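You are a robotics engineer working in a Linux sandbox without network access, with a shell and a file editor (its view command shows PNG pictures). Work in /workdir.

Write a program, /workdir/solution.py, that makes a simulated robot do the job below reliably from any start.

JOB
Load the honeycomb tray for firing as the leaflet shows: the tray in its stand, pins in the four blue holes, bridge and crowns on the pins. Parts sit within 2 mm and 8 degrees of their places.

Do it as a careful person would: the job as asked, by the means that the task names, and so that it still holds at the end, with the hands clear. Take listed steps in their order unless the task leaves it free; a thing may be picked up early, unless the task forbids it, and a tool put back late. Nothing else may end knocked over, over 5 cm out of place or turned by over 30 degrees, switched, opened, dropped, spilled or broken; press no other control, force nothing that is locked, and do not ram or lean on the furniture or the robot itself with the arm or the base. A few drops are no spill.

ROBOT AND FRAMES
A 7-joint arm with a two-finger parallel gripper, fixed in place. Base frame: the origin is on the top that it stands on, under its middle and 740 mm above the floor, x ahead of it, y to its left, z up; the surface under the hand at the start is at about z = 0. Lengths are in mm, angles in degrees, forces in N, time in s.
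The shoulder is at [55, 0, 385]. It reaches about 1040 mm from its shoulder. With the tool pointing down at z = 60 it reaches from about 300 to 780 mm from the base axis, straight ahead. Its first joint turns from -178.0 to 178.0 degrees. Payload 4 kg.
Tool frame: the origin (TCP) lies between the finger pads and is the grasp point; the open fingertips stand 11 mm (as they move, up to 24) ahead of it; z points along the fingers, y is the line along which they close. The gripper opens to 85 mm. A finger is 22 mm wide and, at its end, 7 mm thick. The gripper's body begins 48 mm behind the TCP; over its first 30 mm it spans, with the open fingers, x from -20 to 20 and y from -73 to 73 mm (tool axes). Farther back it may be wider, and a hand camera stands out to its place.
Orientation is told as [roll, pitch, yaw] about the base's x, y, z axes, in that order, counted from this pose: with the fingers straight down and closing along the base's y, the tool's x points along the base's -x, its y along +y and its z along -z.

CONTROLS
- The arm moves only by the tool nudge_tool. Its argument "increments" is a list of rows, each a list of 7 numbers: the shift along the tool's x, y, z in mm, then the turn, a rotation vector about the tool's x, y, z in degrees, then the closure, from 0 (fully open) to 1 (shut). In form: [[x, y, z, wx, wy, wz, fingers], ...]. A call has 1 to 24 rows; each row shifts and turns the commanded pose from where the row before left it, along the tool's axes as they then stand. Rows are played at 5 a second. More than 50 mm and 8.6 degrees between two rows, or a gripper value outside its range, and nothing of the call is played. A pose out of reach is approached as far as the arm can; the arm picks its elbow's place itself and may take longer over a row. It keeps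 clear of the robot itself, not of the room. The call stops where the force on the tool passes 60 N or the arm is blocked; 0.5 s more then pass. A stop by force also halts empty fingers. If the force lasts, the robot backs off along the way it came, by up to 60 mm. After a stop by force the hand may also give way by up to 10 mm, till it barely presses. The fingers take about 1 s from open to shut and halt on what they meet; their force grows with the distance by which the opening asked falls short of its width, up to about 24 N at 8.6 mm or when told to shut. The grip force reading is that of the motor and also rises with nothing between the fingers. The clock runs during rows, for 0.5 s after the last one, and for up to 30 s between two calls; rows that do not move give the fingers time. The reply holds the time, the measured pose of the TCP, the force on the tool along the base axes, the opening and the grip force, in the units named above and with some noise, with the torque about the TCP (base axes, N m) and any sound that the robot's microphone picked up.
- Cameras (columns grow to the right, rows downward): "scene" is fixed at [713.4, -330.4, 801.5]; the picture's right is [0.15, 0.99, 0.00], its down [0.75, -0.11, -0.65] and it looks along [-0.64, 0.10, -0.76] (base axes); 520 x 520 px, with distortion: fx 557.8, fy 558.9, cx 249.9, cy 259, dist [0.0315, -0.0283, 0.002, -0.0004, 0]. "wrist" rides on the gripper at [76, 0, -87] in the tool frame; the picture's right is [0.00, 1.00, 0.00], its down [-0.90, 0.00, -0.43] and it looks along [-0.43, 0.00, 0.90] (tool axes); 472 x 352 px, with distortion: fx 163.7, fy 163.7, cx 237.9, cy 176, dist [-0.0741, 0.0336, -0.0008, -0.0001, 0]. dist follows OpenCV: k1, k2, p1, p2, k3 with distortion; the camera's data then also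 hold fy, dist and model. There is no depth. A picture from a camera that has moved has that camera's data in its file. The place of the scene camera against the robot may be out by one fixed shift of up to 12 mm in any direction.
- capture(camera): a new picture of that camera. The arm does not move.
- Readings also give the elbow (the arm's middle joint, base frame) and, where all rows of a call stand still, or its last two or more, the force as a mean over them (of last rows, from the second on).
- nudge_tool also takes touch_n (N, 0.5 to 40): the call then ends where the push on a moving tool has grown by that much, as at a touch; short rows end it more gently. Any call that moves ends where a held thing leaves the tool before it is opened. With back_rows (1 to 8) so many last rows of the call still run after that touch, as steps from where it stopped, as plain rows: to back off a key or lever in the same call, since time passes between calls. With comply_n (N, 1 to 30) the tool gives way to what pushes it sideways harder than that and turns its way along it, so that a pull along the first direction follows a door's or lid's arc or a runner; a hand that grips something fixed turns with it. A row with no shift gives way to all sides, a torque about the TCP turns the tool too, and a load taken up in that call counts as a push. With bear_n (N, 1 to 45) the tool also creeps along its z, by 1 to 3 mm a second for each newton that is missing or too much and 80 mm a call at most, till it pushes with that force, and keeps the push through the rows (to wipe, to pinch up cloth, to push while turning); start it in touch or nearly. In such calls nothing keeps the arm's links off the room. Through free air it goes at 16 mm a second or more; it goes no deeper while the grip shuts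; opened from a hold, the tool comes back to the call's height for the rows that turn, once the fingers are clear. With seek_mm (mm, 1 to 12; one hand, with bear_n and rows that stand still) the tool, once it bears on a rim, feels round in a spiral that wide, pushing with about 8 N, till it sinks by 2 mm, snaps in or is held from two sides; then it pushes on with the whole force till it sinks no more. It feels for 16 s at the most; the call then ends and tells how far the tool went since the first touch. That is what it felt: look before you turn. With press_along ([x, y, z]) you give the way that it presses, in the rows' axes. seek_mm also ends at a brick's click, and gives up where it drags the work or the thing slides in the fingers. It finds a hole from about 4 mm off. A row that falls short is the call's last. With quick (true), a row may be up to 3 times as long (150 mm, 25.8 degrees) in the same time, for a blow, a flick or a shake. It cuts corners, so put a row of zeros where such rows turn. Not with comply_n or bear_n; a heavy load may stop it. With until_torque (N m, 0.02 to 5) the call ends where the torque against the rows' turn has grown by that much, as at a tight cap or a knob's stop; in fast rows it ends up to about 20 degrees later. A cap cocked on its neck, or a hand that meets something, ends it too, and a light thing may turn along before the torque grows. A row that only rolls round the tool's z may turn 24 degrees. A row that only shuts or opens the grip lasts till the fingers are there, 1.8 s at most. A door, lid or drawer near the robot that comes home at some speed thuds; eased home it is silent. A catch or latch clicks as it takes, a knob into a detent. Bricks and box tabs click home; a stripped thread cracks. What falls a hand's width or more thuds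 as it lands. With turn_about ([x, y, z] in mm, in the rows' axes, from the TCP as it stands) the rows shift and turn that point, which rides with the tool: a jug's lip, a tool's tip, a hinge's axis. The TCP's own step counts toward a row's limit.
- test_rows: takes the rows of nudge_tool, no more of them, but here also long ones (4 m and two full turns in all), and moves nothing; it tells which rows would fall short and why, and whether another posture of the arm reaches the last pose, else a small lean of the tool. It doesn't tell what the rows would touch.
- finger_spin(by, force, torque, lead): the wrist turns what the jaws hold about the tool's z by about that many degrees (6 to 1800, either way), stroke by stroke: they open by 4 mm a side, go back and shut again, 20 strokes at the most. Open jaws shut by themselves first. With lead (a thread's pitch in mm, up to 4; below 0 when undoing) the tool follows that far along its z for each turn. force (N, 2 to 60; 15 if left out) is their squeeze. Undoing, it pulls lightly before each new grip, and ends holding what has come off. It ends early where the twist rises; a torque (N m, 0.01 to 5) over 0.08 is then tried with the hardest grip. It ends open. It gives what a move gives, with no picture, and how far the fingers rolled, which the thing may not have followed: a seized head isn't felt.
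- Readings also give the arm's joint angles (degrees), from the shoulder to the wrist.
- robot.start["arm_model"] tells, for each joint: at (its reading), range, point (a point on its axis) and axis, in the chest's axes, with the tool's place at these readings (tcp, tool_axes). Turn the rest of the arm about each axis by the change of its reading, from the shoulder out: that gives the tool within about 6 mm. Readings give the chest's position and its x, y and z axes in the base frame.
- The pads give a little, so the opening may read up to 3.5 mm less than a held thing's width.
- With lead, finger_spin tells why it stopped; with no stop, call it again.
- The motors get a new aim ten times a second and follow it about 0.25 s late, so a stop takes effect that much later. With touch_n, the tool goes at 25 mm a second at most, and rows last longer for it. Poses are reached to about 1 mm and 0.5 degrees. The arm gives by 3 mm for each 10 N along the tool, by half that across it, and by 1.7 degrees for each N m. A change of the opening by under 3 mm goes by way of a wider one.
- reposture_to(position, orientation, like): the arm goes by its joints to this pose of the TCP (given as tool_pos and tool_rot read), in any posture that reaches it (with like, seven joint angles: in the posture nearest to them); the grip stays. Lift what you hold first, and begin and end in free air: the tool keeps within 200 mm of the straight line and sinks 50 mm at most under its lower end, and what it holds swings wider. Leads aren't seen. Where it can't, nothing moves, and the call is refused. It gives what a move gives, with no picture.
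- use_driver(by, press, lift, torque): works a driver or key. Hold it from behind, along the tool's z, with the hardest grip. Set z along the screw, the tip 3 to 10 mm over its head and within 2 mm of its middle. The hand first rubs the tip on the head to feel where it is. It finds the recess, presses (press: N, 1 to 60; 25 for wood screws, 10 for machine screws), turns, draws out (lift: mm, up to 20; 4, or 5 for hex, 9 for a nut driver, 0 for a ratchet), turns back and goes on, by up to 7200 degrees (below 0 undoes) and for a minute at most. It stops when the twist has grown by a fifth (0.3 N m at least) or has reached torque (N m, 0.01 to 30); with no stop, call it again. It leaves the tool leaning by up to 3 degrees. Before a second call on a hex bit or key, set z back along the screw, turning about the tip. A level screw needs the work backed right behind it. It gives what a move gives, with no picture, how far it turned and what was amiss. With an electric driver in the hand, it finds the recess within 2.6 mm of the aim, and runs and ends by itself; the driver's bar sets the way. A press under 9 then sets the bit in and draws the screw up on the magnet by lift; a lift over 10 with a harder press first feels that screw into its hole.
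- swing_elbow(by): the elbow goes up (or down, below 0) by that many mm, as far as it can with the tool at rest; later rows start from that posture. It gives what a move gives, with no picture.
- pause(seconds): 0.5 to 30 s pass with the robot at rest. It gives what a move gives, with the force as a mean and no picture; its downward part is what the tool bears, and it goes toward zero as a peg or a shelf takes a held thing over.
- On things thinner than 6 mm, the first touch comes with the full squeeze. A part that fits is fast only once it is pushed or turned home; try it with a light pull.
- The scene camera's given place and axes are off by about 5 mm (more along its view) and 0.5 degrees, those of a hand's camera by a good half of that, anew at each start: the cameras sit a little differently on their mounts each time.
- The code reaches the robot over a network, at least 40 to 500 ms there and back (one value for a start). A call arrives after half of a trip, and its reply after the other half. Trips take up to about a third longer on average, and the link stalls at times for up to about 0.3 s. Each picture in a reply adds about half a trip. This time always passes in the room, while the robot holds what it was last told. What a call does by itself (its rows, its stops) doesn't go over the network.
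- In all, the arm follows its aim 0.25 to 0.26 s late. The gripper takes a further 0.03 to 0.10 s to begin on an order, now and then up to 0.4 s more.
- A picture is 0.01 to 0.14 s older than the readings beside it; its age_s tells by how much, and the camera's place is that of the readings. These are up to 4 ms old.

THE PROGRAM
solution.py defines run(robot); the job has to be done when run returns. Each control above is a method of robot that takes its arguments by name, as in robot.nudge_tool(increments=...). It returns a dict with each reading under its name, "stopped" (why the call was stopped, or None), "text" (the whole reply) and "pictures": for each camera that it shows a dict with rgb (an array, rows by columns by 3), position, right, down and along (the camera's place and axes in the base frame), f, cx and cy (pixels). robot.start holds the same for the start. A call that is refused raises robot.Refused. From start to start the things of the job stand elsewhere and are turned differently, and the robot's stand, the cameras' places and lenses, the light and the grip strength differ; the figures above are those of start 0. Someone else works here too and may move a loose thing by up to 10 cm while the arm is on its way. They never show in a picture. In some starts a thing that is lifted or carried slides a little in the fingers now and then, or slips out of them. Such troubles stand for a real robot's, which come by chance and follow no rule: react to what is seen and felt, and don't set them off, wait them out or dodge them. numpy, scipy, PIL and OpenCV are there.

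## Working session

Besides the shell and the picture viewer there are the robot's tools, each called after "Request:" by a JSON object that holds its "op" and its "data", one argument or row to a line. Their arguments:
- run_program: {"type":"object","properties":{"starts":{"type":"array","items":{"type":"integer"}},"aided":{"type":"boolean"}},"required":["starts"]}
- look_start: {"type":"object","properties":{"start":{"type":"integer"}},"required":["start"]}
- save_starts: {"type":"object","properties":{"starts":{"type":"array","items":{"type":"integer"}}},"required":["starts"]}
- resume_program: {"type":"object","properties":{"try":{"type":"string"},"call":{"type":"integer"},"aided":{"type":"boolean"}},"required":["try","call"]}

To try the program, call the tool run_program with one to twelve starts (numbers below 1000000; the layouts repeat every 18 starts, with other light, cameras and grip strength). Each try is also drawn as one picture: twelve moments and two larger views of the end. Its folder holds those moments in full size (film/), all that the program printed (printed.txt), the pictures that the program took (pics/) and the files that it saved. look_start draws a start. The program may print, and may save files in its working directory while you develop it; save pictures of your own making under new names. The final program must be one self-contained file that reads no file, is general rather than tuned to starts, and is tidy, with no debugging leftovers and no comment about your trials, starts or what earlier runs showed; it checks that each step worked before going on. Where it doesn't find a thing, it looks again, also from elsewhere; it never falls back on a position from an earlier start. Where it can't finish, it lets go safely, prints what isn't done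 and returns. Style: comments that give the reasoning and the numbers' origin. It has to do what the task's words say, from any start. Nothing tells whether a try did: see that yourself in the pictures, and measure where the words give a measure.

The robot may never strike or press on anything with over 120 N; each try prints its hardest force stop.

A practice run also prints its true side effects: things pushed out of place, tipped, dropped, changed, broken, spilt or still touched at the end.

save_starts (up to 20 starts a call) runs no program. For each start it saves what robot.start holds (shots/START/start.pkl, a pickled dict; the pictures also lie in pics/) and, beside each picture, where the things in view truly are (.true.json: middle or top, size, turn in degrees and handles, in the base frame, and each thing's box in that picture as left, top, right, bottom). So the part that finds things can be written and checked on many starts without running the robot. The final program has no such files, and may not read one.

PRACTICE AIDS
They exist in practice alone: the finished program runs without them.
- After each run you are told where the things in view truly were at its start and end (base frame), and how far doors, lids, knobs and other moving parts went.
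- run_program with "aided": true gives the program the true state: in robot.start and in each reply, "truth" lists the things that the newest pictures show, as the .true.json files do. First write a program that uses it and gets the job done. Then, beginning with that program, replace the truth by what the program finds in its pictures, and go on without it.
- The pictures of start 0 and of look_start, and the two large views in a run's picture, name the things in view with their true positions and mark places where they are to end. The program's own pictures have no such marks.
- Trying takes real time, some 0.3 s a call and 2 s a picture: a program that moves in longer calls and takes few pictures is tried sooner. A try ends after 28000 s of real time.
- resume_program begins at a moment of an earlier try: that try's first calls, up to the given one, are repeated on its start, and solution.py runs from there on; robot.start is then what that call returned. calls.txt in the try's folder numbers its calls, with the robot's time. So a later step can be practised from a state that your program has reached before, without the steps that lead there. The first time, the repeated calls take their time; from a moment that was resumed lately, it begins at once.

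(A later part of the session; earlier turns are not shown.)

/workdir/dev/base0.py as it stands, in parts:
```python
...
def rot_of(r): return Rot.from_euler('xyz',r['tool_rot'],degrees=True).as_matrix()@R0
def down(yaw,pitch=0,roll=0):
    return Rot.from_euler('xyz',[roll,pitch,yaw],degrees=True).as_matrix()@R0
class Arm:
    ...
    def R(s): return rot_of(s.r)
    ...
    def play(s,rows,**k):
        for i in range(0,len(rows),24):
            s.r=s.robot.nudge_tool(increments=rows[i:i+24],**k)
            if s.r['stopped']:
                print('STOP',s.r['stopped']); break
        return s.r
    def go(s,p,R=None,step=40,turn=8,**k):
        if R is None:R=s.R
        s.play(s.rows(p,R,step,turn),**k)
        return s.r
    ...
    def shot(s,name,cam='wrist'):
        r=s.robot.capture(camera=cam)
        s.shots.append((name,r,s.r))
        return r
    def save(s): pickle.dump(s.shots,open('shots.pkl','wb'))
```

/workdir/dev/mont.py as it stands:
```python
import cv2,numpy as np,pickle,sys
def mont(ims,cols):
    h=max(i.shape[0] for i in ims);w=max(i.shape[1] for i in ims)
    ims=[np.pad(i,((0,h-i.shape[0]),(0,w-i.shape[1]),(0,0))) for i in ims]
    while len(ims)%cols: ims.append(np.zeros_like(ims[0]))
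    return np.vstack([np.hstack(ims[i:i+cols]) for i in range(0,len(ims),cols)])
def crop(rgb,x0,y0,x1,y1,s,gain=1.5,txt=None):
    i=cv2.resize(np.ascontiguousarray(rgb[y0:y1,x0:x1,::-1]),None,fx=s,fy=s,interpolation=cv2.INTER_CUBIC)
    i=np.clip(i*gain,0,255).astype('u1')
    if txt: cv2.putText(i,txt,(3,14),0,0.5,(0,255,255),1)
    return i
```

View /tmp/a.png

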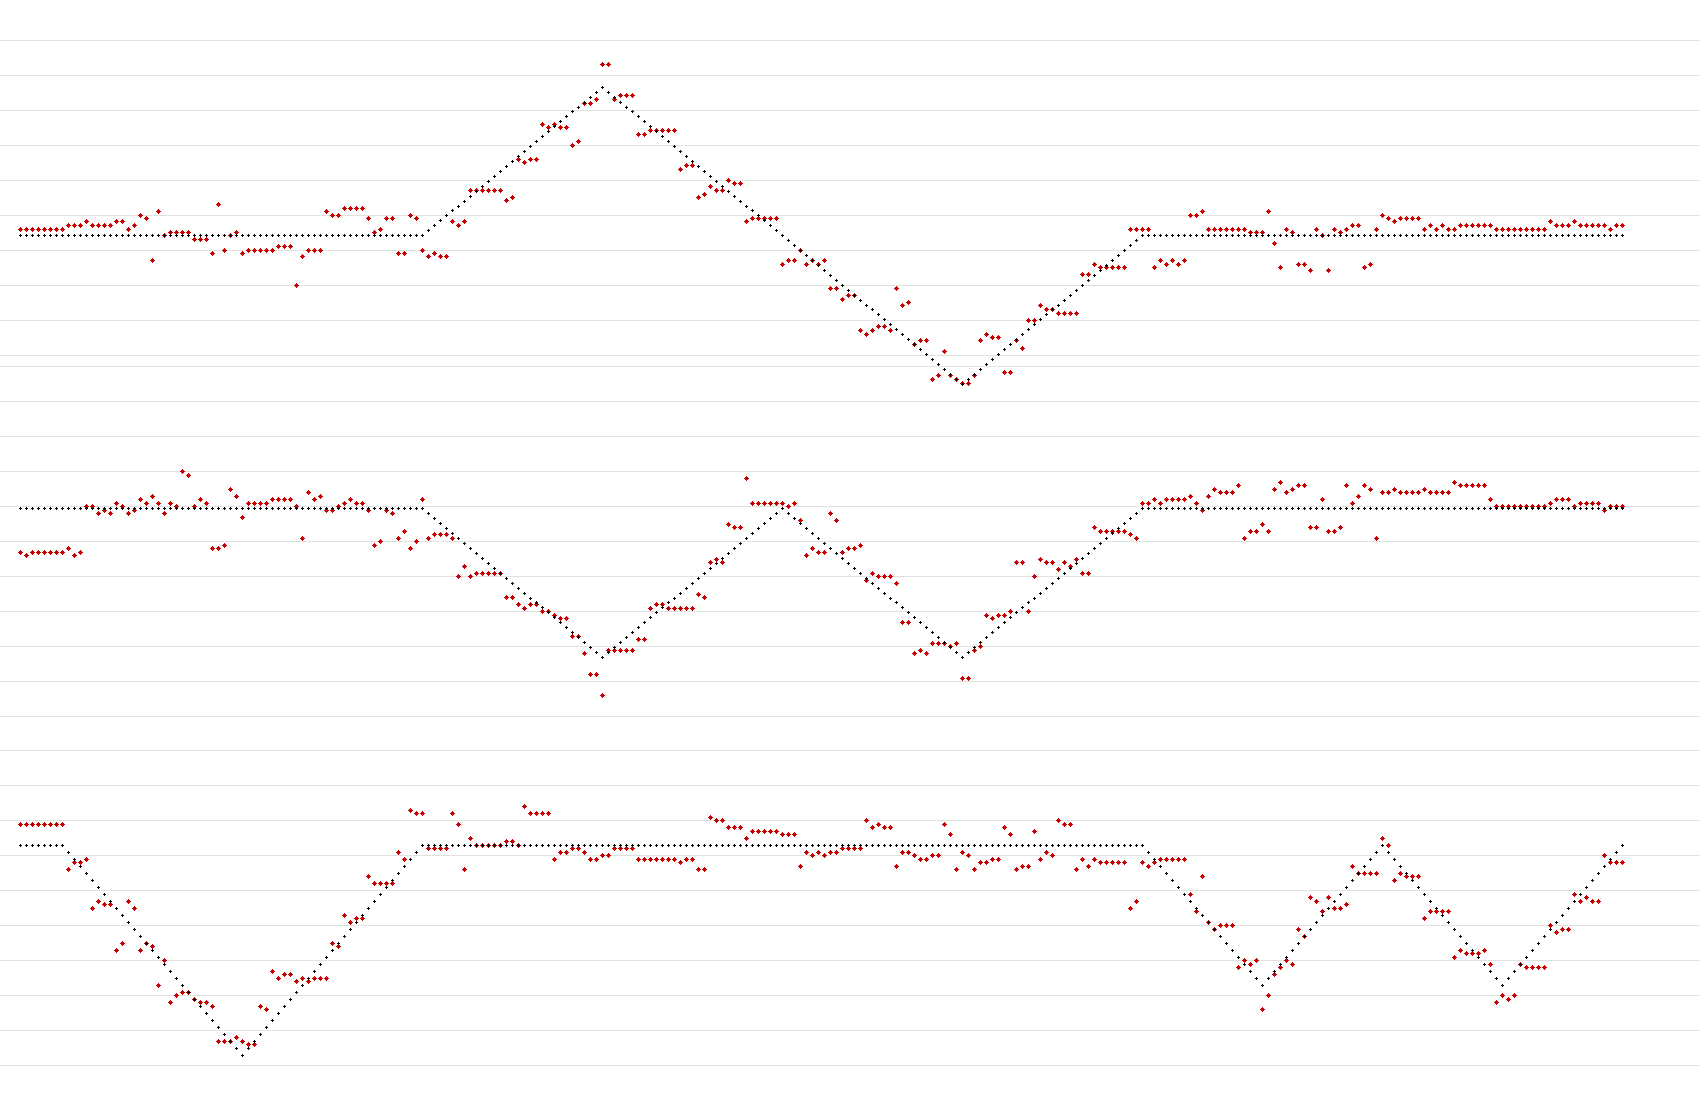

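```bash
cd /workdir; cat dev/base0.py > solution.py; cat >> solution.py <<'E'
def run(robot):
    a=Arm(robot)
    np.set_printoptions(precision=2,suppress=True)
    a.go([145,-322,300],down(0))
    a.go([145,-322,200],down(110))
    p=np.array([145,-322,90.]);R=down(135,0)
    a.go(p,R,step=25);a.play([[0]*7]*3)
    L=[]
    def step(tag,d,w=(0,0,0),n=1,**k):
        row=[*map(float,R.T@np.array(d)/n),*map(float,R.T@np.array(w)/n),0]
        a.play([row]*n,**k)
        L.append((tag,[*d,*w],a.r['tool_pos'],a.r['tool_rot'],a.r['joint angles'],a.r['time']))
    for ax in (0,1):
        for d in [.15]*25+[-.15]*25:
            v=np.zeros(3);v[ax]=d;step(f'c{ax}',v,comply_n=20)
    print(a.r['text'])
    for ax in (0,2):
      for d in [.1]*12+[-.1]*12:
        v=np.zeros(3);v[ax]=d;step(f'rot',[0,0,0],v,comply_n=20)
    for k in range(5):
        for d in (-5,-5,5,5): step('down',[0,0,d],n=3,comply_n=20)
    for k in range(5):
        for d in (-5,-5,5,5): step('downtouch',[0,0,d],n=3,comply_n=20,touch_n=4)
    for k in range(5):
        for d in (-5,-5,5,5): step('plain',[0,0,d],n=3)
    for k in range(5):
        for d in (-5,-5,5,5): step('quick',[0,0,d],n=1,quick=True)
    for k in range(4):
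        step('bear',[0,0,0],n=1,bear_n=2); print(a.r['text'])
        step('up',[0,0,90-a.p[2]],n=3,comply_n=20)
    pickle.dump(L,open('log.pkl','wb'))
E
cat > dev/plot.py <<'E'
import pickle,numpy as np,cv2,sys
L=pickle.load(open(sys.argv[1],'rb'))
P=np.array([l[2]+l[3] for l in L]);C=np.cumsum([l[1] for l in L],0)
W=40+len(L)*7
im=np.full((1300,W,3),255,'u1')
for ax in range(6):
    E=P[:,ax]-C[:,ax]; off=np.median(E)
    y0=[200,450,700,950,1080,1220][ax];s=35 if ax<3 else 50
    v=P[:,ax] if ax!=2 else E; c=C[:,ax]+off if ax!=2 else 0*E+off
    m=np.round(np.median(v))
    f=lambda v:int(np.clip(y0-(v-m)*s,0,1299))
    for y in np.arange(m-(3 if ax<3 else 1),m+(5 if ax<3 else 1.1)): cv2.line(im,(0,f(y)),(W,f(y)),(225,225,225),1)
    for k in range(len(L)):
        cv2.circle(im,(20+k*7,f(v[k])),2,(0,0,200),-1);cv2.circle(im,(20+k*7,f(c[k])),1,(0,0,0),-1)
for k in range(len(L)):
    if k==0 or L[k][0]!=L[k-1][0]: cv2.line(im,(17+k*7,0),(17+k*7,1300),(200,150,150),1);cv2.putText(im,L[k][0],(20+k*7,14),0,.5,(0,0,0))
cv2.imwrite('/tmp/a.png',im)
E
```

```text
(no output)
```

Request:
{"op": "run_program", "data": {
  "starts": [0]
}}

```text
start 0: the program ran to its end; ended at 259 s after 240 calls; force stops 0; side effects: none; picture: runs/008_start0/film.png
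truly, at the start (base frame, mm): honeycomb tray middle [226.0, -206.0, 7.0], turned -5.0 degrees; firing pin middle [226.0, -452.0, 20.0], turned -45.0 degrees; firing pin middle [204.0, -430.0, 20.0], turned -45.0 degrees; firing pin middle [181.0, -407.0, 20.0], turned -45.0 degrees; firing pin middle [249.0, -475.0, 20.0], turned -45.0 degrees; unglazed crown middle [57.0, -283.0, 19.0], turned 135.0 degrees; unglazed crown middle [29.0, -254.0, 19.0], turned 135.0 degrees; porcelain bridge middle [85.0, -226.0, 19.0], turned 135.0 degrees; leaflet middle [-29.0, -507.0, 133.0], turned 133.0 degrees; steel tray stand middle [145.0, -322.0, 16.0], turned 135.0 degrees; firing board middle [145.0, -322.0, 10.0], turned 135.0 degrees
truly, at the end (base frame, mm): honeycomb tray middle [226.0, -206.0, 7.0], turned -5.0 degrees; firing pin middle [226.0, -452.0, 20.0], turned -45.0 degrees; firing pin middle [204.0, -430.0, 20.0], turned -45.0 degrees; firing pin middle [181.0, -407.0, 20.0], turned -45.0 degrees; firing pin middle [249.0, -475.0, 20.0], turned -45.0 degrees; unglazed crown middle [57.0, -283.0, 19.0], turned 135.0 degrees; unglazed crown middle [29.0, -254.0, 19.0], turned 135.0 degrees; porcelain bridge middle [85.0, -226.0, 19.0], turned 135.0 degrees; steel tray stand middle [145.0, -322.0, 16.0], turned 135.0 degrees; firing board middle [145.0, -322.0, 10.0], turned 135.0 degrees; leaflet middle [-29.0, -507.0, 133.0], turned 133.0 degrees
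time: 103.6
tool_pos: [143.7, -323.3, 90.9]
tool_rot: [0.1, 0.1, 134.9]
contact_force: [0.3, 0.3, 1.1]
moment: [0.0, -0.04, -0.01]
gripper_width: 85.4
finger_force: 0.1
joint angles: [-84.5, 40.7, -12.0, 128.1, 34.2, 14.0, -3.1]
elbow: [79.4, -273.3, 703.5]
joints allow a turn about the tool's z of: [280.0, -220.0]
chest position: [-0.1, -0.0, 384.9]
chest axes: [[1.0, 0.0, 0.0], [0.0, 1.0, 0.0], [0.0, 0.0, 1.0]]
time: 250.8
tool_pos: [142.6, -324.4, 91.0]
tool_rot: [0.1, 0.1, 134.9]
contact_force: [0.2, 0.4, 0.4]
moment: [0.0, -0.02, 0.0]
gripper_width: 85.4
finger_force: 0.0
joint angles: [-84.0, 40.6, -10.9, 128.0, 31.3, 13.7, 0.0]
elbow: [84.0, -274.6, 706.1]
joints allow a turn about the tool's z of: [280.0, -220.0]
chest position: [-0.1, -0.0, 384.9]
chest axes: [[1.0, 0.0, 0.0], [0.0, 1.0, 0.0], [0.0, 0.0, 1.0]]
time: 253.1
tool_pos: [142.6, -324.3, 88.8]
tool_rot: [0.1, 0.1, 134.9]
contact_force: [-0.5, 0.0, 0.1]
moment: [0.01, -0.01, 0.0]
gripper_width: 85.4
finger_force: 0.1
joint angles: [-83.7, 41.0, -10.5, 128.0, 31.4, 13.3, -0.1]
elbow: [85.7, -276.1, 704.6]
joints allow a turn about the tool's z of: [280.0, -220.0]
chest position: [-0.1, -0.0, 384.9]
chest axes: [[1.0, 0.0, 0.0], [0.0, 1.0, 0.0], [0.0, 0.0, 1.0]]
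time: 255.3
tool_pos: [142.5, -324.4, 88.6]
tool_rot: [0.0, 0.1, 134.9]
contact_force: [-0.3, -0.4, -0.5]
moment: [-0.04, 0.04, 0.01]
gripper_width: 85.4
finger_force: 0.0
joint angles: [-83.7, 41.0, -10.5, 128.0, 31.4, 13.3, -0.1]
elbow: [87.2, -271.6, 703.2]
joints allow a turn about the tool's z of: [280.0, -220.0]
chest position: [-0.1, -0.0, 384.9]
chest axes: [[1.0, 0.0, 0.0], [0.0, 1.0, 0.0], [0.0, 0.0, 1.0]]
time: 257.7
tool_pos: [142.6, -323.4, 89.7]
tool_rot: [0.1, 0.1, 134.9]
contact_force: [0.6, 0.4, -0.5]
moment: [-0.01, 0.0, -0.02]
gripper_width: 85.4
finger_force: 0.0
joint angles: [-83.7, 40.8, -10.6, 128.1, 31.4, 13.4, -0.1]
elbow: [86.0, -274.5, 702.8]
joints allow a turn about the tool's z of: [280.0, -220.0]
chest position: [-0.1, -0.0, 384.9]
chest axes: [[1.0, 0.0, 0.0], [0.0, 1.0, 0.0], [0.0, 0.0, 1.0]]
```

```bash
cd /workdir; python3 dev/plot.py runs/008_start0/log.pkl
```

```text
(no output)
```

View /tmp/a.png

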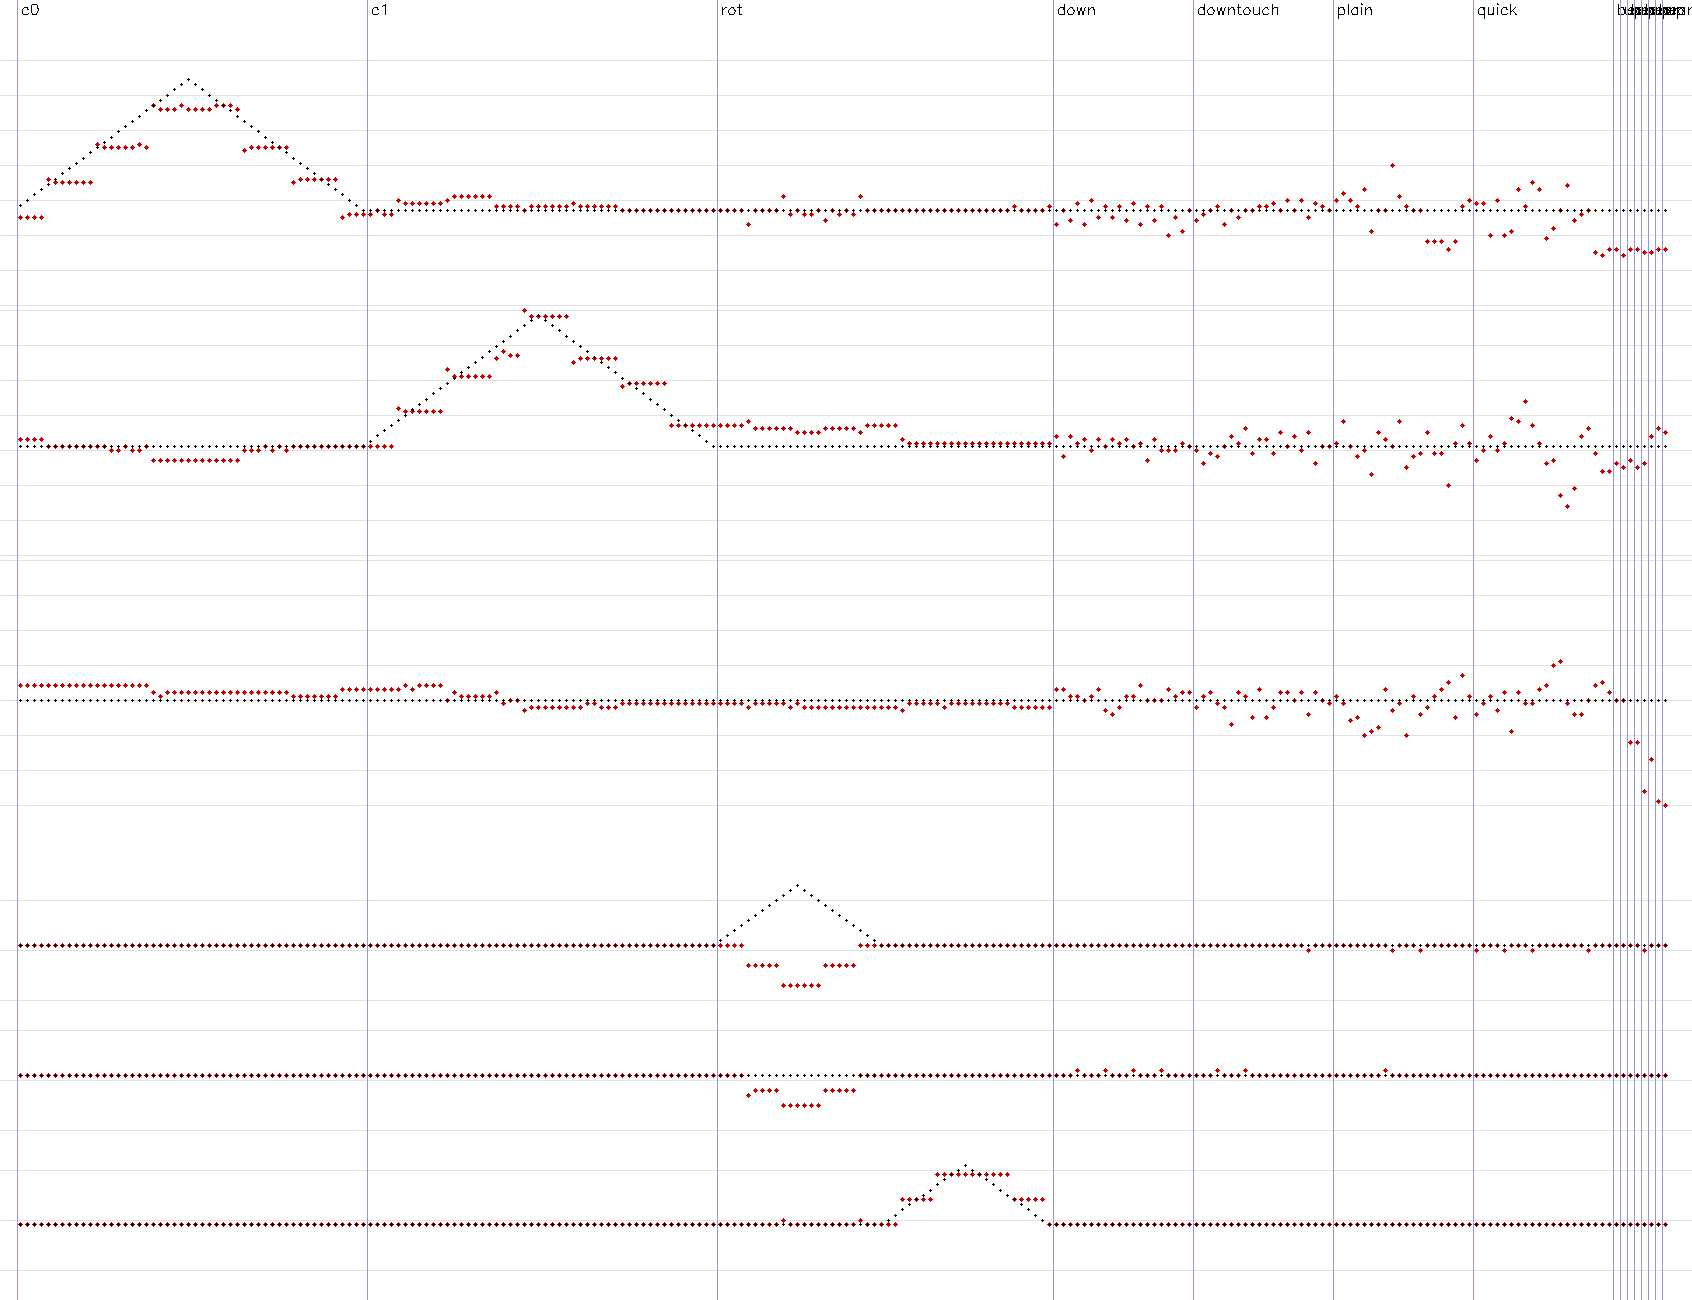

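```bash
cd /workdir; cat dev/base0.py > solution.py; cat >> solution.py <<'E'
def run(robot):
    a=Arm(robot)
    np.set_printoptions(precision=2,suppress=True)
    T=[t for t in robot.start['truth'] if t['name']=='honeycomb tray'][0]['centre']
    a.go([200,-322,330],down(0))
    a.go([200,-322,300],down(135))
    a.shot('survey');a.shot('scene','scene')
    CAM=np.array([76,0,-87.])
    def look(name,cam,yaw,lean=0,roll=0):
        R=down(yaw,-lean,roll)
        p=np.array(cam)-R@CAM
        a.go(p,R,step=30); a.play([[0]*6+[a.g]]*2); print(name,np.round(p,1),a.r['tool_pos'],a.r['tool_rot'],a.r['joint angles'])
        a.shot(name)
    for yaw,lean,roll,dx,z in ((135,0,0,0,150),(225,0,0,0,150),(135,0,0,60,150),(135,25,0,70,130),(135,0,20,0,160),(135,0,-20,0,160),(135,0,0,0,220),(45,0,0,0,150),(-45,0,0,0,150),(-45,-20,0,0,170),(45,0,0,50,130)):
        d=-np.array([np.cos(np.radians(yaw)),np.sin(np.radians(yaw))])
        look('tray',[T[0]+dx*d[0],T[1]+dx*d[1],z],yaw,lean,roll)
    def B(x,y,z): return np.array([145+(-x-y)*.7071,-322+(x-y)*.7071,z])
    a.go(a.p+[0,0,40])
    look('pins',B(-134,35,150),135)
    look('pins',B(-102,35,140),135)
    look('pins',B(-166,35,140),135)
    look('pinside',B(-134,-55,90),225,35)
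    look('pinside',B(-150,-55,90),225,35)
    a.go(a.p+[0,0,60])
    look('stand',B(0,0,150),225)
    look('stand',B(0,0,150),135,8)
    look('stand',B(-60,0,140),135,10)
    look('crowns',B(50,0,140),135,15)
    a.go(a.p+[0,0,30])
    look('crowns',B(110,35,140),45,0)
    look('crowns',B(100,0,150),45,0)
    look('crowns',B(110,-25,150),0,0)
    look('crowns',B(110,-25,150),-45,0)
    look('crowns',B(110,0,150),-45,0)
    a.save()
E
```

```text
(no output)
```

Request:
{"op": "run_program", "data": {
  "starts": [14],
  "aided": true
}}

```text
start 14: the program ran to its end; ended at 96 s after 82 calls; force stops 0; side effects: none; picture: runs/009_start14/film.png
truly, at the start (base frame, mm): honeycomb tray middle [322.0, -314.0, 7.0], turned 106.0 degrees; firing pin middle [226.0, -452.0, 20.0], turned -45.0 degrees; firing pin middle [204.0, -430.0, 20.0], turned -45.0 degrees; firing pin middle [181.0, -407.0, 20.0], turned -45.0 degrees; firing pin middle [249.0, -475.0, 20.0], turned -45.0 degrees; unglazed crown middle [57.0, -283.0, 19.0], turned 135.0 degrees; unglazed crown middle [29.0, -254.0, 19.0], turned 135.0 degrees; porcelain bridge middle [85.0, -226.0, 19.0], turned 135.0 degrees; steel tray stand middle [145.0, -322.0, 16.0], turned 135.0 degrees; firing board middle [145.0, -322.0, 10.0], turned 135.0 degrees
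truly, at the end (base frame, mm): honeycomb tray middle [322.0, -314.0, 7.0], turned 106.0 degrees; firing pin middle [226.0, -452.0, 20.0], turned -45.0 degrees; firing pin middle [204.0, -430.0, 20.0], turned -45.0 degrees; firing pin middle [181.0, -407.0, 20.0], turned -45.0 degrees; firing pin middle [249.0, -475.0, 20.0], turned -45.0 degrees; unglazed crown middle [57.0, -283.0, 19.0], turned 135.0 degrees; unglazed crown middle [29.0, -254.0, 19.0], turned 135.0 degrees; porcelain bridge middle [85.0, -226.0, 19.0], turned 135.0 degrees; steel tray stand middle [145.0, -322.0, 16.0], turned 135.0 degrees; firing board middle [145.0, -322.0, 10.0], turned 135.0 degrees; leaflet middle [-20.0, -547.0, 133.0], turned 135.0 degrees
0.3, -24.8, 135.1] [-48.2, 53.8, 1.3, 94.9, 1.3, 55.9, 3.3]
tray [ 247.2 -281.3   78.2] [246.3, -281.1, 78.2] [19.8, -0.1, 134.6] [-22.8, 46.6, 21.8, 128.9, 24.1, 10.0, -30.7]
tray [ 289.3 -239.2   78.2] [288.5, -238.4, 76.9] [-19.7, -0.2, 135.4] [-84.3, 50.6, -28.8, 124.6, 12.3, 15.9, 7.0]
tray [ 268.3 -260.3  133. ] [268.6, -260.8, 133.7] [-0.1, 0.1, 134.7] [-58.7, 33.3, -9.5, 127.2, 14.7, 20.4, -8.3]
tray [ 375.7 -260.3   63. ] [376.2, -261.8, 65.0] [0.1, -0.1, 45.0] [-31.1, 47.4, 12.5, 114.1, -26.5, 21.3, -70.4]
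tray [ 375.7 -367.7   63. ] [374.6, -365.6, 62.8] [0.0, 0.0, -45.0] [-25.9, 56.9, 37.9, 100.5, -51.0, 41.4, -133.4]
tray [ 351.5 -343.5   62.3] [351.3, -344.3, 62.2] [0.2, 19.9, -45.0] [-26.4, 65.8, 42.5, 83.7, -38.3, 67.5, -146.5]
tray [ 340.4 -295.6   43. ] [341.2, -295.3, 42.4] [0.1, 0.4, 45.1] [-39.7, 50.3, 9.3, 114.4, -23.7, 17.1, -66.5]
pins [ 161.3 -387.8   63. ] [161.3, -386.6, 63.4] [-0.1, 0.0, 135.1] [-83.1, 47.6, -10.7, 115.6, 24.6, 18.9, 7.5]
pins [ 138.6 -365.1   53. ] [140.5, -366.3, 51.9] [-0.2, 0.0, 135.0] [-83.7, 48.1, -8.1, 120.3, 26.2, 13.4, 7.8]
pins [ 183.9 -410.4   53. ] [182.9, -411.5, 53.7] [-0.1, 0.0, 135.0] [-81.4, 50.5, -11.3, 109.7, 23.3, 22.1, 7.4]
pinside [ 199.3 -457.2   62.3] [200.7, -455.4, 60.6] [-0.2, -34.9, -135.2] [-47.6, 56.1, 5.3, 109.9, 72.4, 32.1, 26.6]
pinside [ 210.6 -468.5   62.3] [208.2, -467.7, 62.7] [0.1, -35.4, -134.9] [-48.1, 56.4, 4.7, 107.6, 71.1, 33.3, 29.1]
stand [  91.3 -375.7   63. ] [92.9, -379.1, 62.7] [-0.2, 0.1, -135.1] [-101.6, 49.4, -23.3, 118.8, 51.6, 22.6, 81.5]
stand [  83.2 -260.2   74.4] [82.8, -259.2, 74.0] [0.0, -7.8, 135.2] [-77.7, 42.4, 3.2, 135.9, 16.0, 8.4, 19.4]
stand [ 123.8 -300.8   67.5] [123.0, -300.4, 67.2] [-0.1, -9.9, 134.7] [-73.2, 45.1, 0.8, 124.8, 12.4, 19.3, 16.4]
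crowns [  41.8 -218.8   75.6] [42.5, -220.4, 76.1] [0.0, -15.2, 135.2] [-75.7, 43.8, 8.5, 138.3, 18.2, 10.9, 19.5]
crowns [  96.2 -215.2   53. ] [89.2, -218.9, 58.3] [1.6, -1.7, 55.9] [-128.5, 96.0, -85.8, 145.1, 94.5, 92.2, -140.8]
crowns [ 128.  -197.5   63. ] [92.9, -218.2, 58.4] [1.6, -1.7, 54.9] [-127.6, 96.0, -85.8, 145.1, 94.5, 92.1, -142.7]
crowns [ 160.9 -226.5   63. ] [125.2, -220.8, 61.1] [1.2, -1.0, 28.2] [-119.9, 104.7, -95.0, 144.4, 93.4, 103.8, -175.4]
crowns [ 138.6 -280.3   63. ] [124.8, -223.8, 61.2] [1.4, -1.2, 26.9] [-120.5, 104.6, -95.0, 143.7, 93.3, 103.7, -175.4]
crowns [ 121. -298.   63.] [124.3, -225.9, 60.7] [1.4, -1.2, 25.7] [-120.8, 105.5, -95.7, 143.3, 93.4, 104.6, -175.7]
```

```bash
cd /workdir; python3 -c "
import sys;sys.path.insert(0,'dev')
from mont import *
from base0 import *
np.set_printoptions(precision=3,suppress=True)
S=pickle.load(open('runs/009_start14/shots.pkl','rb'))
for k,(n,r,s) in enumerate(S):
    if 'wrist' not in r['pictures']: continue
    p=r['pictures']['wrist'];R=rot_of(s)
    if k%3==0: print(k,n,R.T@(p['position']-s['tool_pos']),R.T@p['along'],R.T@p['right'],p['age_s'])
g=lambda k:S[k][1]['pictures']['wrist']['rgb']
ims=[crop(g(2),178,45,298,155,5,txt='tray'),crop(g(5),178,85,298,195,5,txt='tray lean'),crop(g(13),178,40,298,150,5,txt='pins'),
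crop(g(16),178,130,298,240,5,txt='pinside'),crop(g(17),208,160,268,215,10,txt='pinside'),crop(g(20),178,100,298,210,5,txt='stand'),
crop(g(22),178,45,298,155,5,txt='crowns'),crop(g(21),178,100,298,210,5,txt='crowns'),crop(g(19),178,60,298,170,5,txt='stand')]
cv2.imwrite('/tmp/a.png',mont(ims,3))
"
```

```text
0 survey [ 75.984  -0.358 -87.4  ] [-0.43  -0.002  0.903] [-0.005  1.     0.   ] 0.1
3 tray [ 76.943  -0.551 -87.666] [-0.43   0.     0.903] [-0.001  1.    -0.001] 0.103
6 tray [ 75.875  -0.152 -87.986] [-0.43  -0.     0.903] [-0.001  1.     0.   ] 0.118
9 tray [ 75.72    0.082 -87.532] [-0.432 -0.     0.902] [-0.  1. -0.] 0.112
12 tray [ 75.919   0.355 -87.472] [-0.431 -0.001  0.902] [-0.002  1.     0.001] 0.125
15 pins [ 75.731  -0.648 -87.899] [-0.43  -0.002  0.903] [-0.001  1.     0.002] 0.099
18 stand [ 76.803  -0.439 -87.565] [-0.43  -0.     0.903] [-0.001  1.    -0.   ] 0.105
21 crowns [ 75.594  -0.372 -87.48 ] [-0.43  -0.002  0.903] [-0.001  1.     0.001] 0.106
24 crowns [ 75.694   0.465 -87.844] [-0.432 -0.001  0.902] [-0.002  1.     0.   ] 0.097
```

View /tmp/a.png

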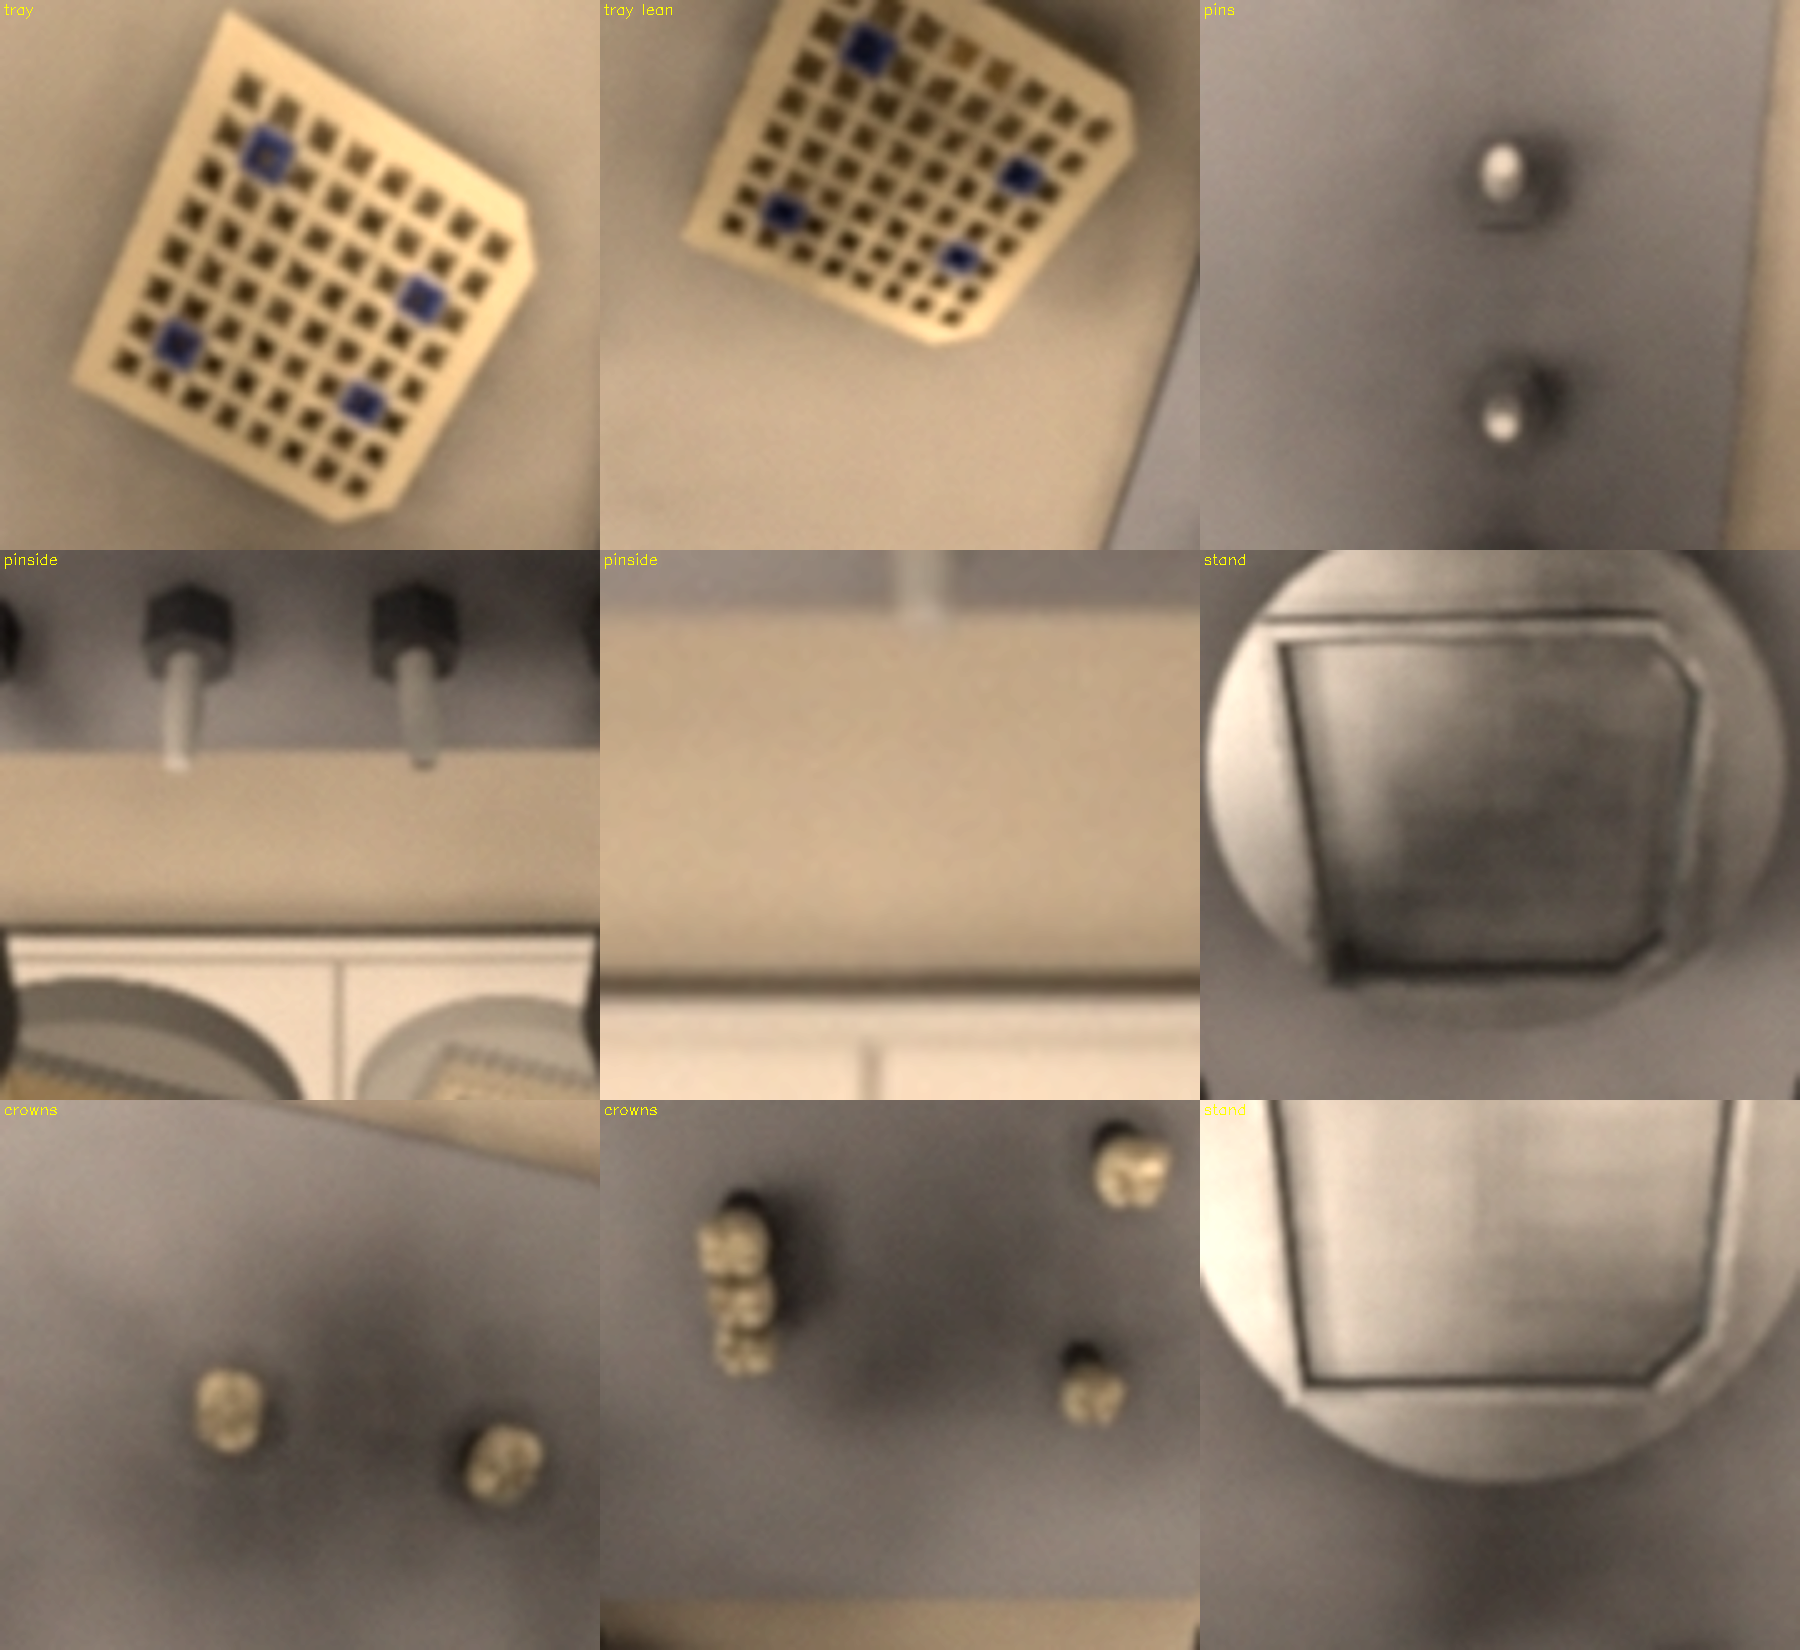

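```bash
cd /workdir; cat > dev/v0.py <<'E'
import numpy as np, cv2
from scipy.spatial.transform import Rotation as Rot
from scipy.optimize import least_squares
class View:
    def __init__(s,p):
        s.rgb=p['rgb'].astype(np.float32); s.t=np.array(p['position'],float)
        s.R=Rot.from_matrix(np.column_stack([p['right'],p['down'],p['along']])).as_matrix()
        s.f=np.array([p['f'],p.get('fy',p['f'])]); s.c=np.array([p['cx'],p['cy']]); s.k=np.array(p.get('dist',np.zeros(5)))
    def pix(s,q):
        x,y=q[...,0]/q[...,2],q[...,1]/q[...,2]; k1,k2,p1,p2,k3=s.k; r=x*x+y*y
        g=1+r*(k1+r*(k2+r*k3))
        return np.stack([x*g+2*p1*x*y+p2*(r+2*x*x),y*g+p1*(r+2*y*y)+2*p2*x*y],-1)*s.f+s.c
    def project(s,P): return s.pix((np.asarray(P)-s.t)@s.R)
    def sample(s,P,img=None):
        uv=s.project(P).astype(np.float32)
        return cv2.remap(s.rgb if img is None else img,uv[...,0],uv[...,1],cv2.INTER_CUBIC)
def Rz(a): return Rot.from_euler('z',a,degrees=True).as_matrix()
G=(np.arange(8)-3.5)*6
HOLES=np.array([[x,y,0] for y in G for x in G])
def plane(c,R,half,step):
    u=np.arange(-half+step/2,half,step); X,Y=np.meshgrid(u,u)
    return c+X[...,None]*R[:,0]+Y[...,None]*R[:,1]
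def hole_pixels(v,c,R):
    im=v.sample(plane(c,R,27,.25))[...,0]
    top=cv2.GaussianBlur(cv2.dilate(im,np.ones((25,25))),(0,0),10)
    d=np.clip(1-im/top,0.1,0.5)-.1
    u=np.arange(-3+.125,3,.25)
    cells=d[12:-12,12:-12].reshape(8,24,8,24).transpose(0,2,1,3).reshape(64,24,24)
    e=np.exp(2j*np.pi*u/6)
    ax=cells.sum(1)@e; ay=cells.sum(2)@e
    off=np.stack([np.angle(ax),np.angle(ay),np.zeros(64)],1)*6/2/np.pi
    return v.project(c+(HOLES+off)@R.T)
def fit_tray(v,c,R,n=5):
    for it in range(n):
        uv=hole_pixels(v,c,R)
        f=lambda x:(v.project(c+x[:3]+HOLES@(Rot.from_rotvec(x[3:]/30).as_matrix()@R).T)-uv).ravel()
        r=least_squares(f,np.zeros(6),loss='soft_l1',f_scale=.3)
        c=c+r.x[:3];R=Rot.from_rotvec(r.x[3:]/30).as_matrix()@R
    return c,R,uv,np.sqrt(np.mean(r.fun**2))
E
cat > /tmp/t.py <<'E'
import sys;sys.path.insert(0,'dev')
from mont import *
from base0 import *
from v0 import *
np.set_printoptions(precision=2,suppress=True)
S=pickle.load(open('runs/009_start14/shots.pkl','rb'))
D=[];ims=[]
for k,(n,r,s) in enumerate(S):
    if n!='tray':continue
    v=View(r['pictures']['wrist'])
    c0=np.array([322,-314,13.]);R=Rz(106)
    # coarse
    im=v.sample(plane(c0,R,40,.25))[...,0]
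    u=np.arange(-28+.125,28,.25);X,Y=np.meshgrid(u,u)
    T=1-1.0*((np.abs((X)%6-3)<1.8)&(np.abs((Y)%6-3)<1.8)&(abs(X)<24)&(abs(Y)<24))
    m=cv2.matchTemplate(im,T.astype('f4'),cv2.TM_CCOEFF_NORMED);_,sc,_,l=cv2.minMaxLoc(m)
    c0=c0+R@np.array([l[0]*.25-12,l[1]*.25-12,0])
    c,R,uv,e=fit_tray(v,c0,R)
    print(k,'%.2f'%sc,c,Rot.from_matrix(R).as_euler('xyz',degrees=True),'%.3f'%e)
    D.append((v,uv,s)); ims.append(np.clip(v.sample(plane(c,R,32,.125))[::-1,:,::-1]*1.4,0,255).astype('u1'))
cv2.imwrite('/tmp/a.png',mont([ims[0],ims[3],ims[10],np.mean(ims,0).astype('u1')],2))
for mode in ('cam','tool'):
  for free in (0,1):
    def f(x,show=False):
        out=[]
        for i,(v,uv,s) in enumerate(D):
            Rt=rot_of(s)
            if mode=='cam': t,Rc=v.t,v.R
            else: t=s['tool_pos']+Rt@[76,0,-87.6]; Rc=Rt@Rot.from_matrix(np.array([[0,1,0],[-.9028,0,-.43],[-.43,0,.9028]]).T).as_matrix()
            e=x[13+6*i:19+6*i]*free
            t=t+Rt@x[6:9]+e[:3]; Rc=Rot.from_rotvec(e[3:],degrees=True).as_matrix()@Rc@Rot.from_rotvec(x[9:12],degrees=True).as_matrix()
            P=x[:3]+x[12]*HOLES@Rot.from_euler('xyz',x[3:6],degrees=True).as_matrix().T
            r=v.pix((P-t)@Rc)-uv
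            out+= [r.ravel()/.25,e[:3]/.3,e[3:]/.05]
            if show: print('   ',i,r.mean(0),'%.2f'%r.std(),e)
        return np.concatenate(out)
    r=least_squares(f,np.r_[322,-314,13,0,0,106,np.zeros(6),1,np.zeros(6*len(D))])
    print(mode,free,r.x[:6],r.x[6:12],'scale %.4f'%r.x[12],'cost',r.cost)
    if free:f(r.x,1)
E
python3 /tmp/t.py
```

```text
2 0.66 [ 321.78 -312.74   14.97] [  1.17  -0.14 106.08] 0.303
3 0.70 [ 321.05 -313.67   14.46] [  0.71  -0.51 106.1 ] 0.300
4 0.56 [ 321.61 -312.86   15.16] [ -0.55  -0.19 105.86] 0.346
5 0.58 [ 322.   -312.99   15.04] [ -0.49   0.01 105.97] 0.308
6 0.69 [ 321.74 -312.19   14.81] [  0.19  -0.33 106.07] 0.294
7 0.66 [ 321.34 -313.09   15.16] [  0.68   0.72 106.16] 0.302
8 0.59 [ 321.56 -312.42   14.73] [  0.72  -1.09 106.06] 0.274
9 0.59 [ 322.8  -313.62   15.21] [ -0.49  -0.41 106.08] 0.322
10 0.67 [ 321.94 -314.68   15.03] [  0.32   0.7  106.09] 0.262
11 0.65 [ 322.3  -314.73   15.35] [ -0.86  -0.08 106.01] 0.260
12 0.57 [ 322.61 -313.44   15.26] [ -0.16  -0.37 106.11] 0.341
cam 0 [ 321.82 -313.61   13.78   -0.05    0.15  105.87] [ 0.38  0.71  1.2   0.16 -0.12  0.17] scale 0.9991 cost 1177.4754128081331
cam 1 [ 321.81 -313.62   14.03    0.04    0.02  105.8 ] [ 0.42  0.68  1.04  0.13 -0.13  0.24] scale 0.9985 cost 1035.1962164139231
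    0 [-0.  0.] 0.30 [-0.05  0.06  0.02  0.   -0.   -0.01]
    1 [0. 0.] 0.30 [-0.18 -0.04  0.46 -0.    0.01 -0.01]
    2 [0. 0.] 0.35 [-0.07  0.02  0.04  0.    0.01  0.04]
    3 [0. 0.] 0.31 [ 0.11 -0.1   0.29  0.01  0.02  0.01]
    4 [-0.  0.] 0.29 [ 0.03 -0.06 -0.09 -0.   -0.   -0.03]
    5 [ 0. -0.] 0.30 [ 0.23 -0.01 -0.06  0.   -0.02 -0.02]
    6 [ 0. -0.] 0.27 [ 0.03 -0.1   0.08 -0.01 -0.    0.  ]
    7 [0. 0.] 0.32 [-0.05  0.04 -0.09  0.    0.    0.  ]
    8 [0. 0.] 0.26 [-0.05  0.09 -0.09  0.01  0.   -0.  ]
    9 [ 0. -0.] 0.26 [-0.    0.03 -0.38  0.    0.    0.02]
    10 [-0.  0.] 0.34 [ 0.    0.07 -0.18 -0.01 -0.    0.01]
tool 0 [ 321.69 -314.26   12.88   -0.02    0.08  105.88] [ 0.61  0.57  2.1   0.17 -0.14  0.24] scale 0.9981 cost 1180.8222016311493
tool 1 [ 321.69 -314.26   13.      0.03    0.04  105.81] [ 0.59  0.63  1.96  0.17 -0.19  0.29] scale 0.9982 cost 1035.039204282985
    0 [0. 0.] 0.30 [-0.   -0.12  0.02 -0.01 -0.01 -0.03]
    1 [0. 0.] 0.30 [-0.06  0.05  0.4   0.   -0.    0.01]
    2 [0. 0.] 0.35 [-0.09  0.02  0.12  0.    0.01  0.03]
    3 [0. 0.] 0.31 [ 0.13 -0.07  0.22  0.    0.02  0.  ]
    4 [0. 0.] 0.29 [-0.05 -0.03  0.01 -0.    0.   -0.02]
    5 [ 0. -0.] 0.30 [ 0.05 -0.04  0.08 -0.   -0.01 -0.03]
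    6 [ 0. -0.] 0.27 [ 0.03 -0.03 -0.03 -0.   -0.    0.01]
    7 [0. 0.] 0.32 [ 0.19  0.08 -0.25  0.01 -0.01  0.02]
    8 [-0.  0.] 0.26 [-0.07  0.03  0.04  0.    0.   -0.  ]
    9 [ 0. -0.] 0.26 [-0.06  0.07 -0.32  0.    0.01  0.02]
    10 [-0. -0.] 0.34 [-0.05  0.03 -0.28 -0.01  0.   -0.  ]
```

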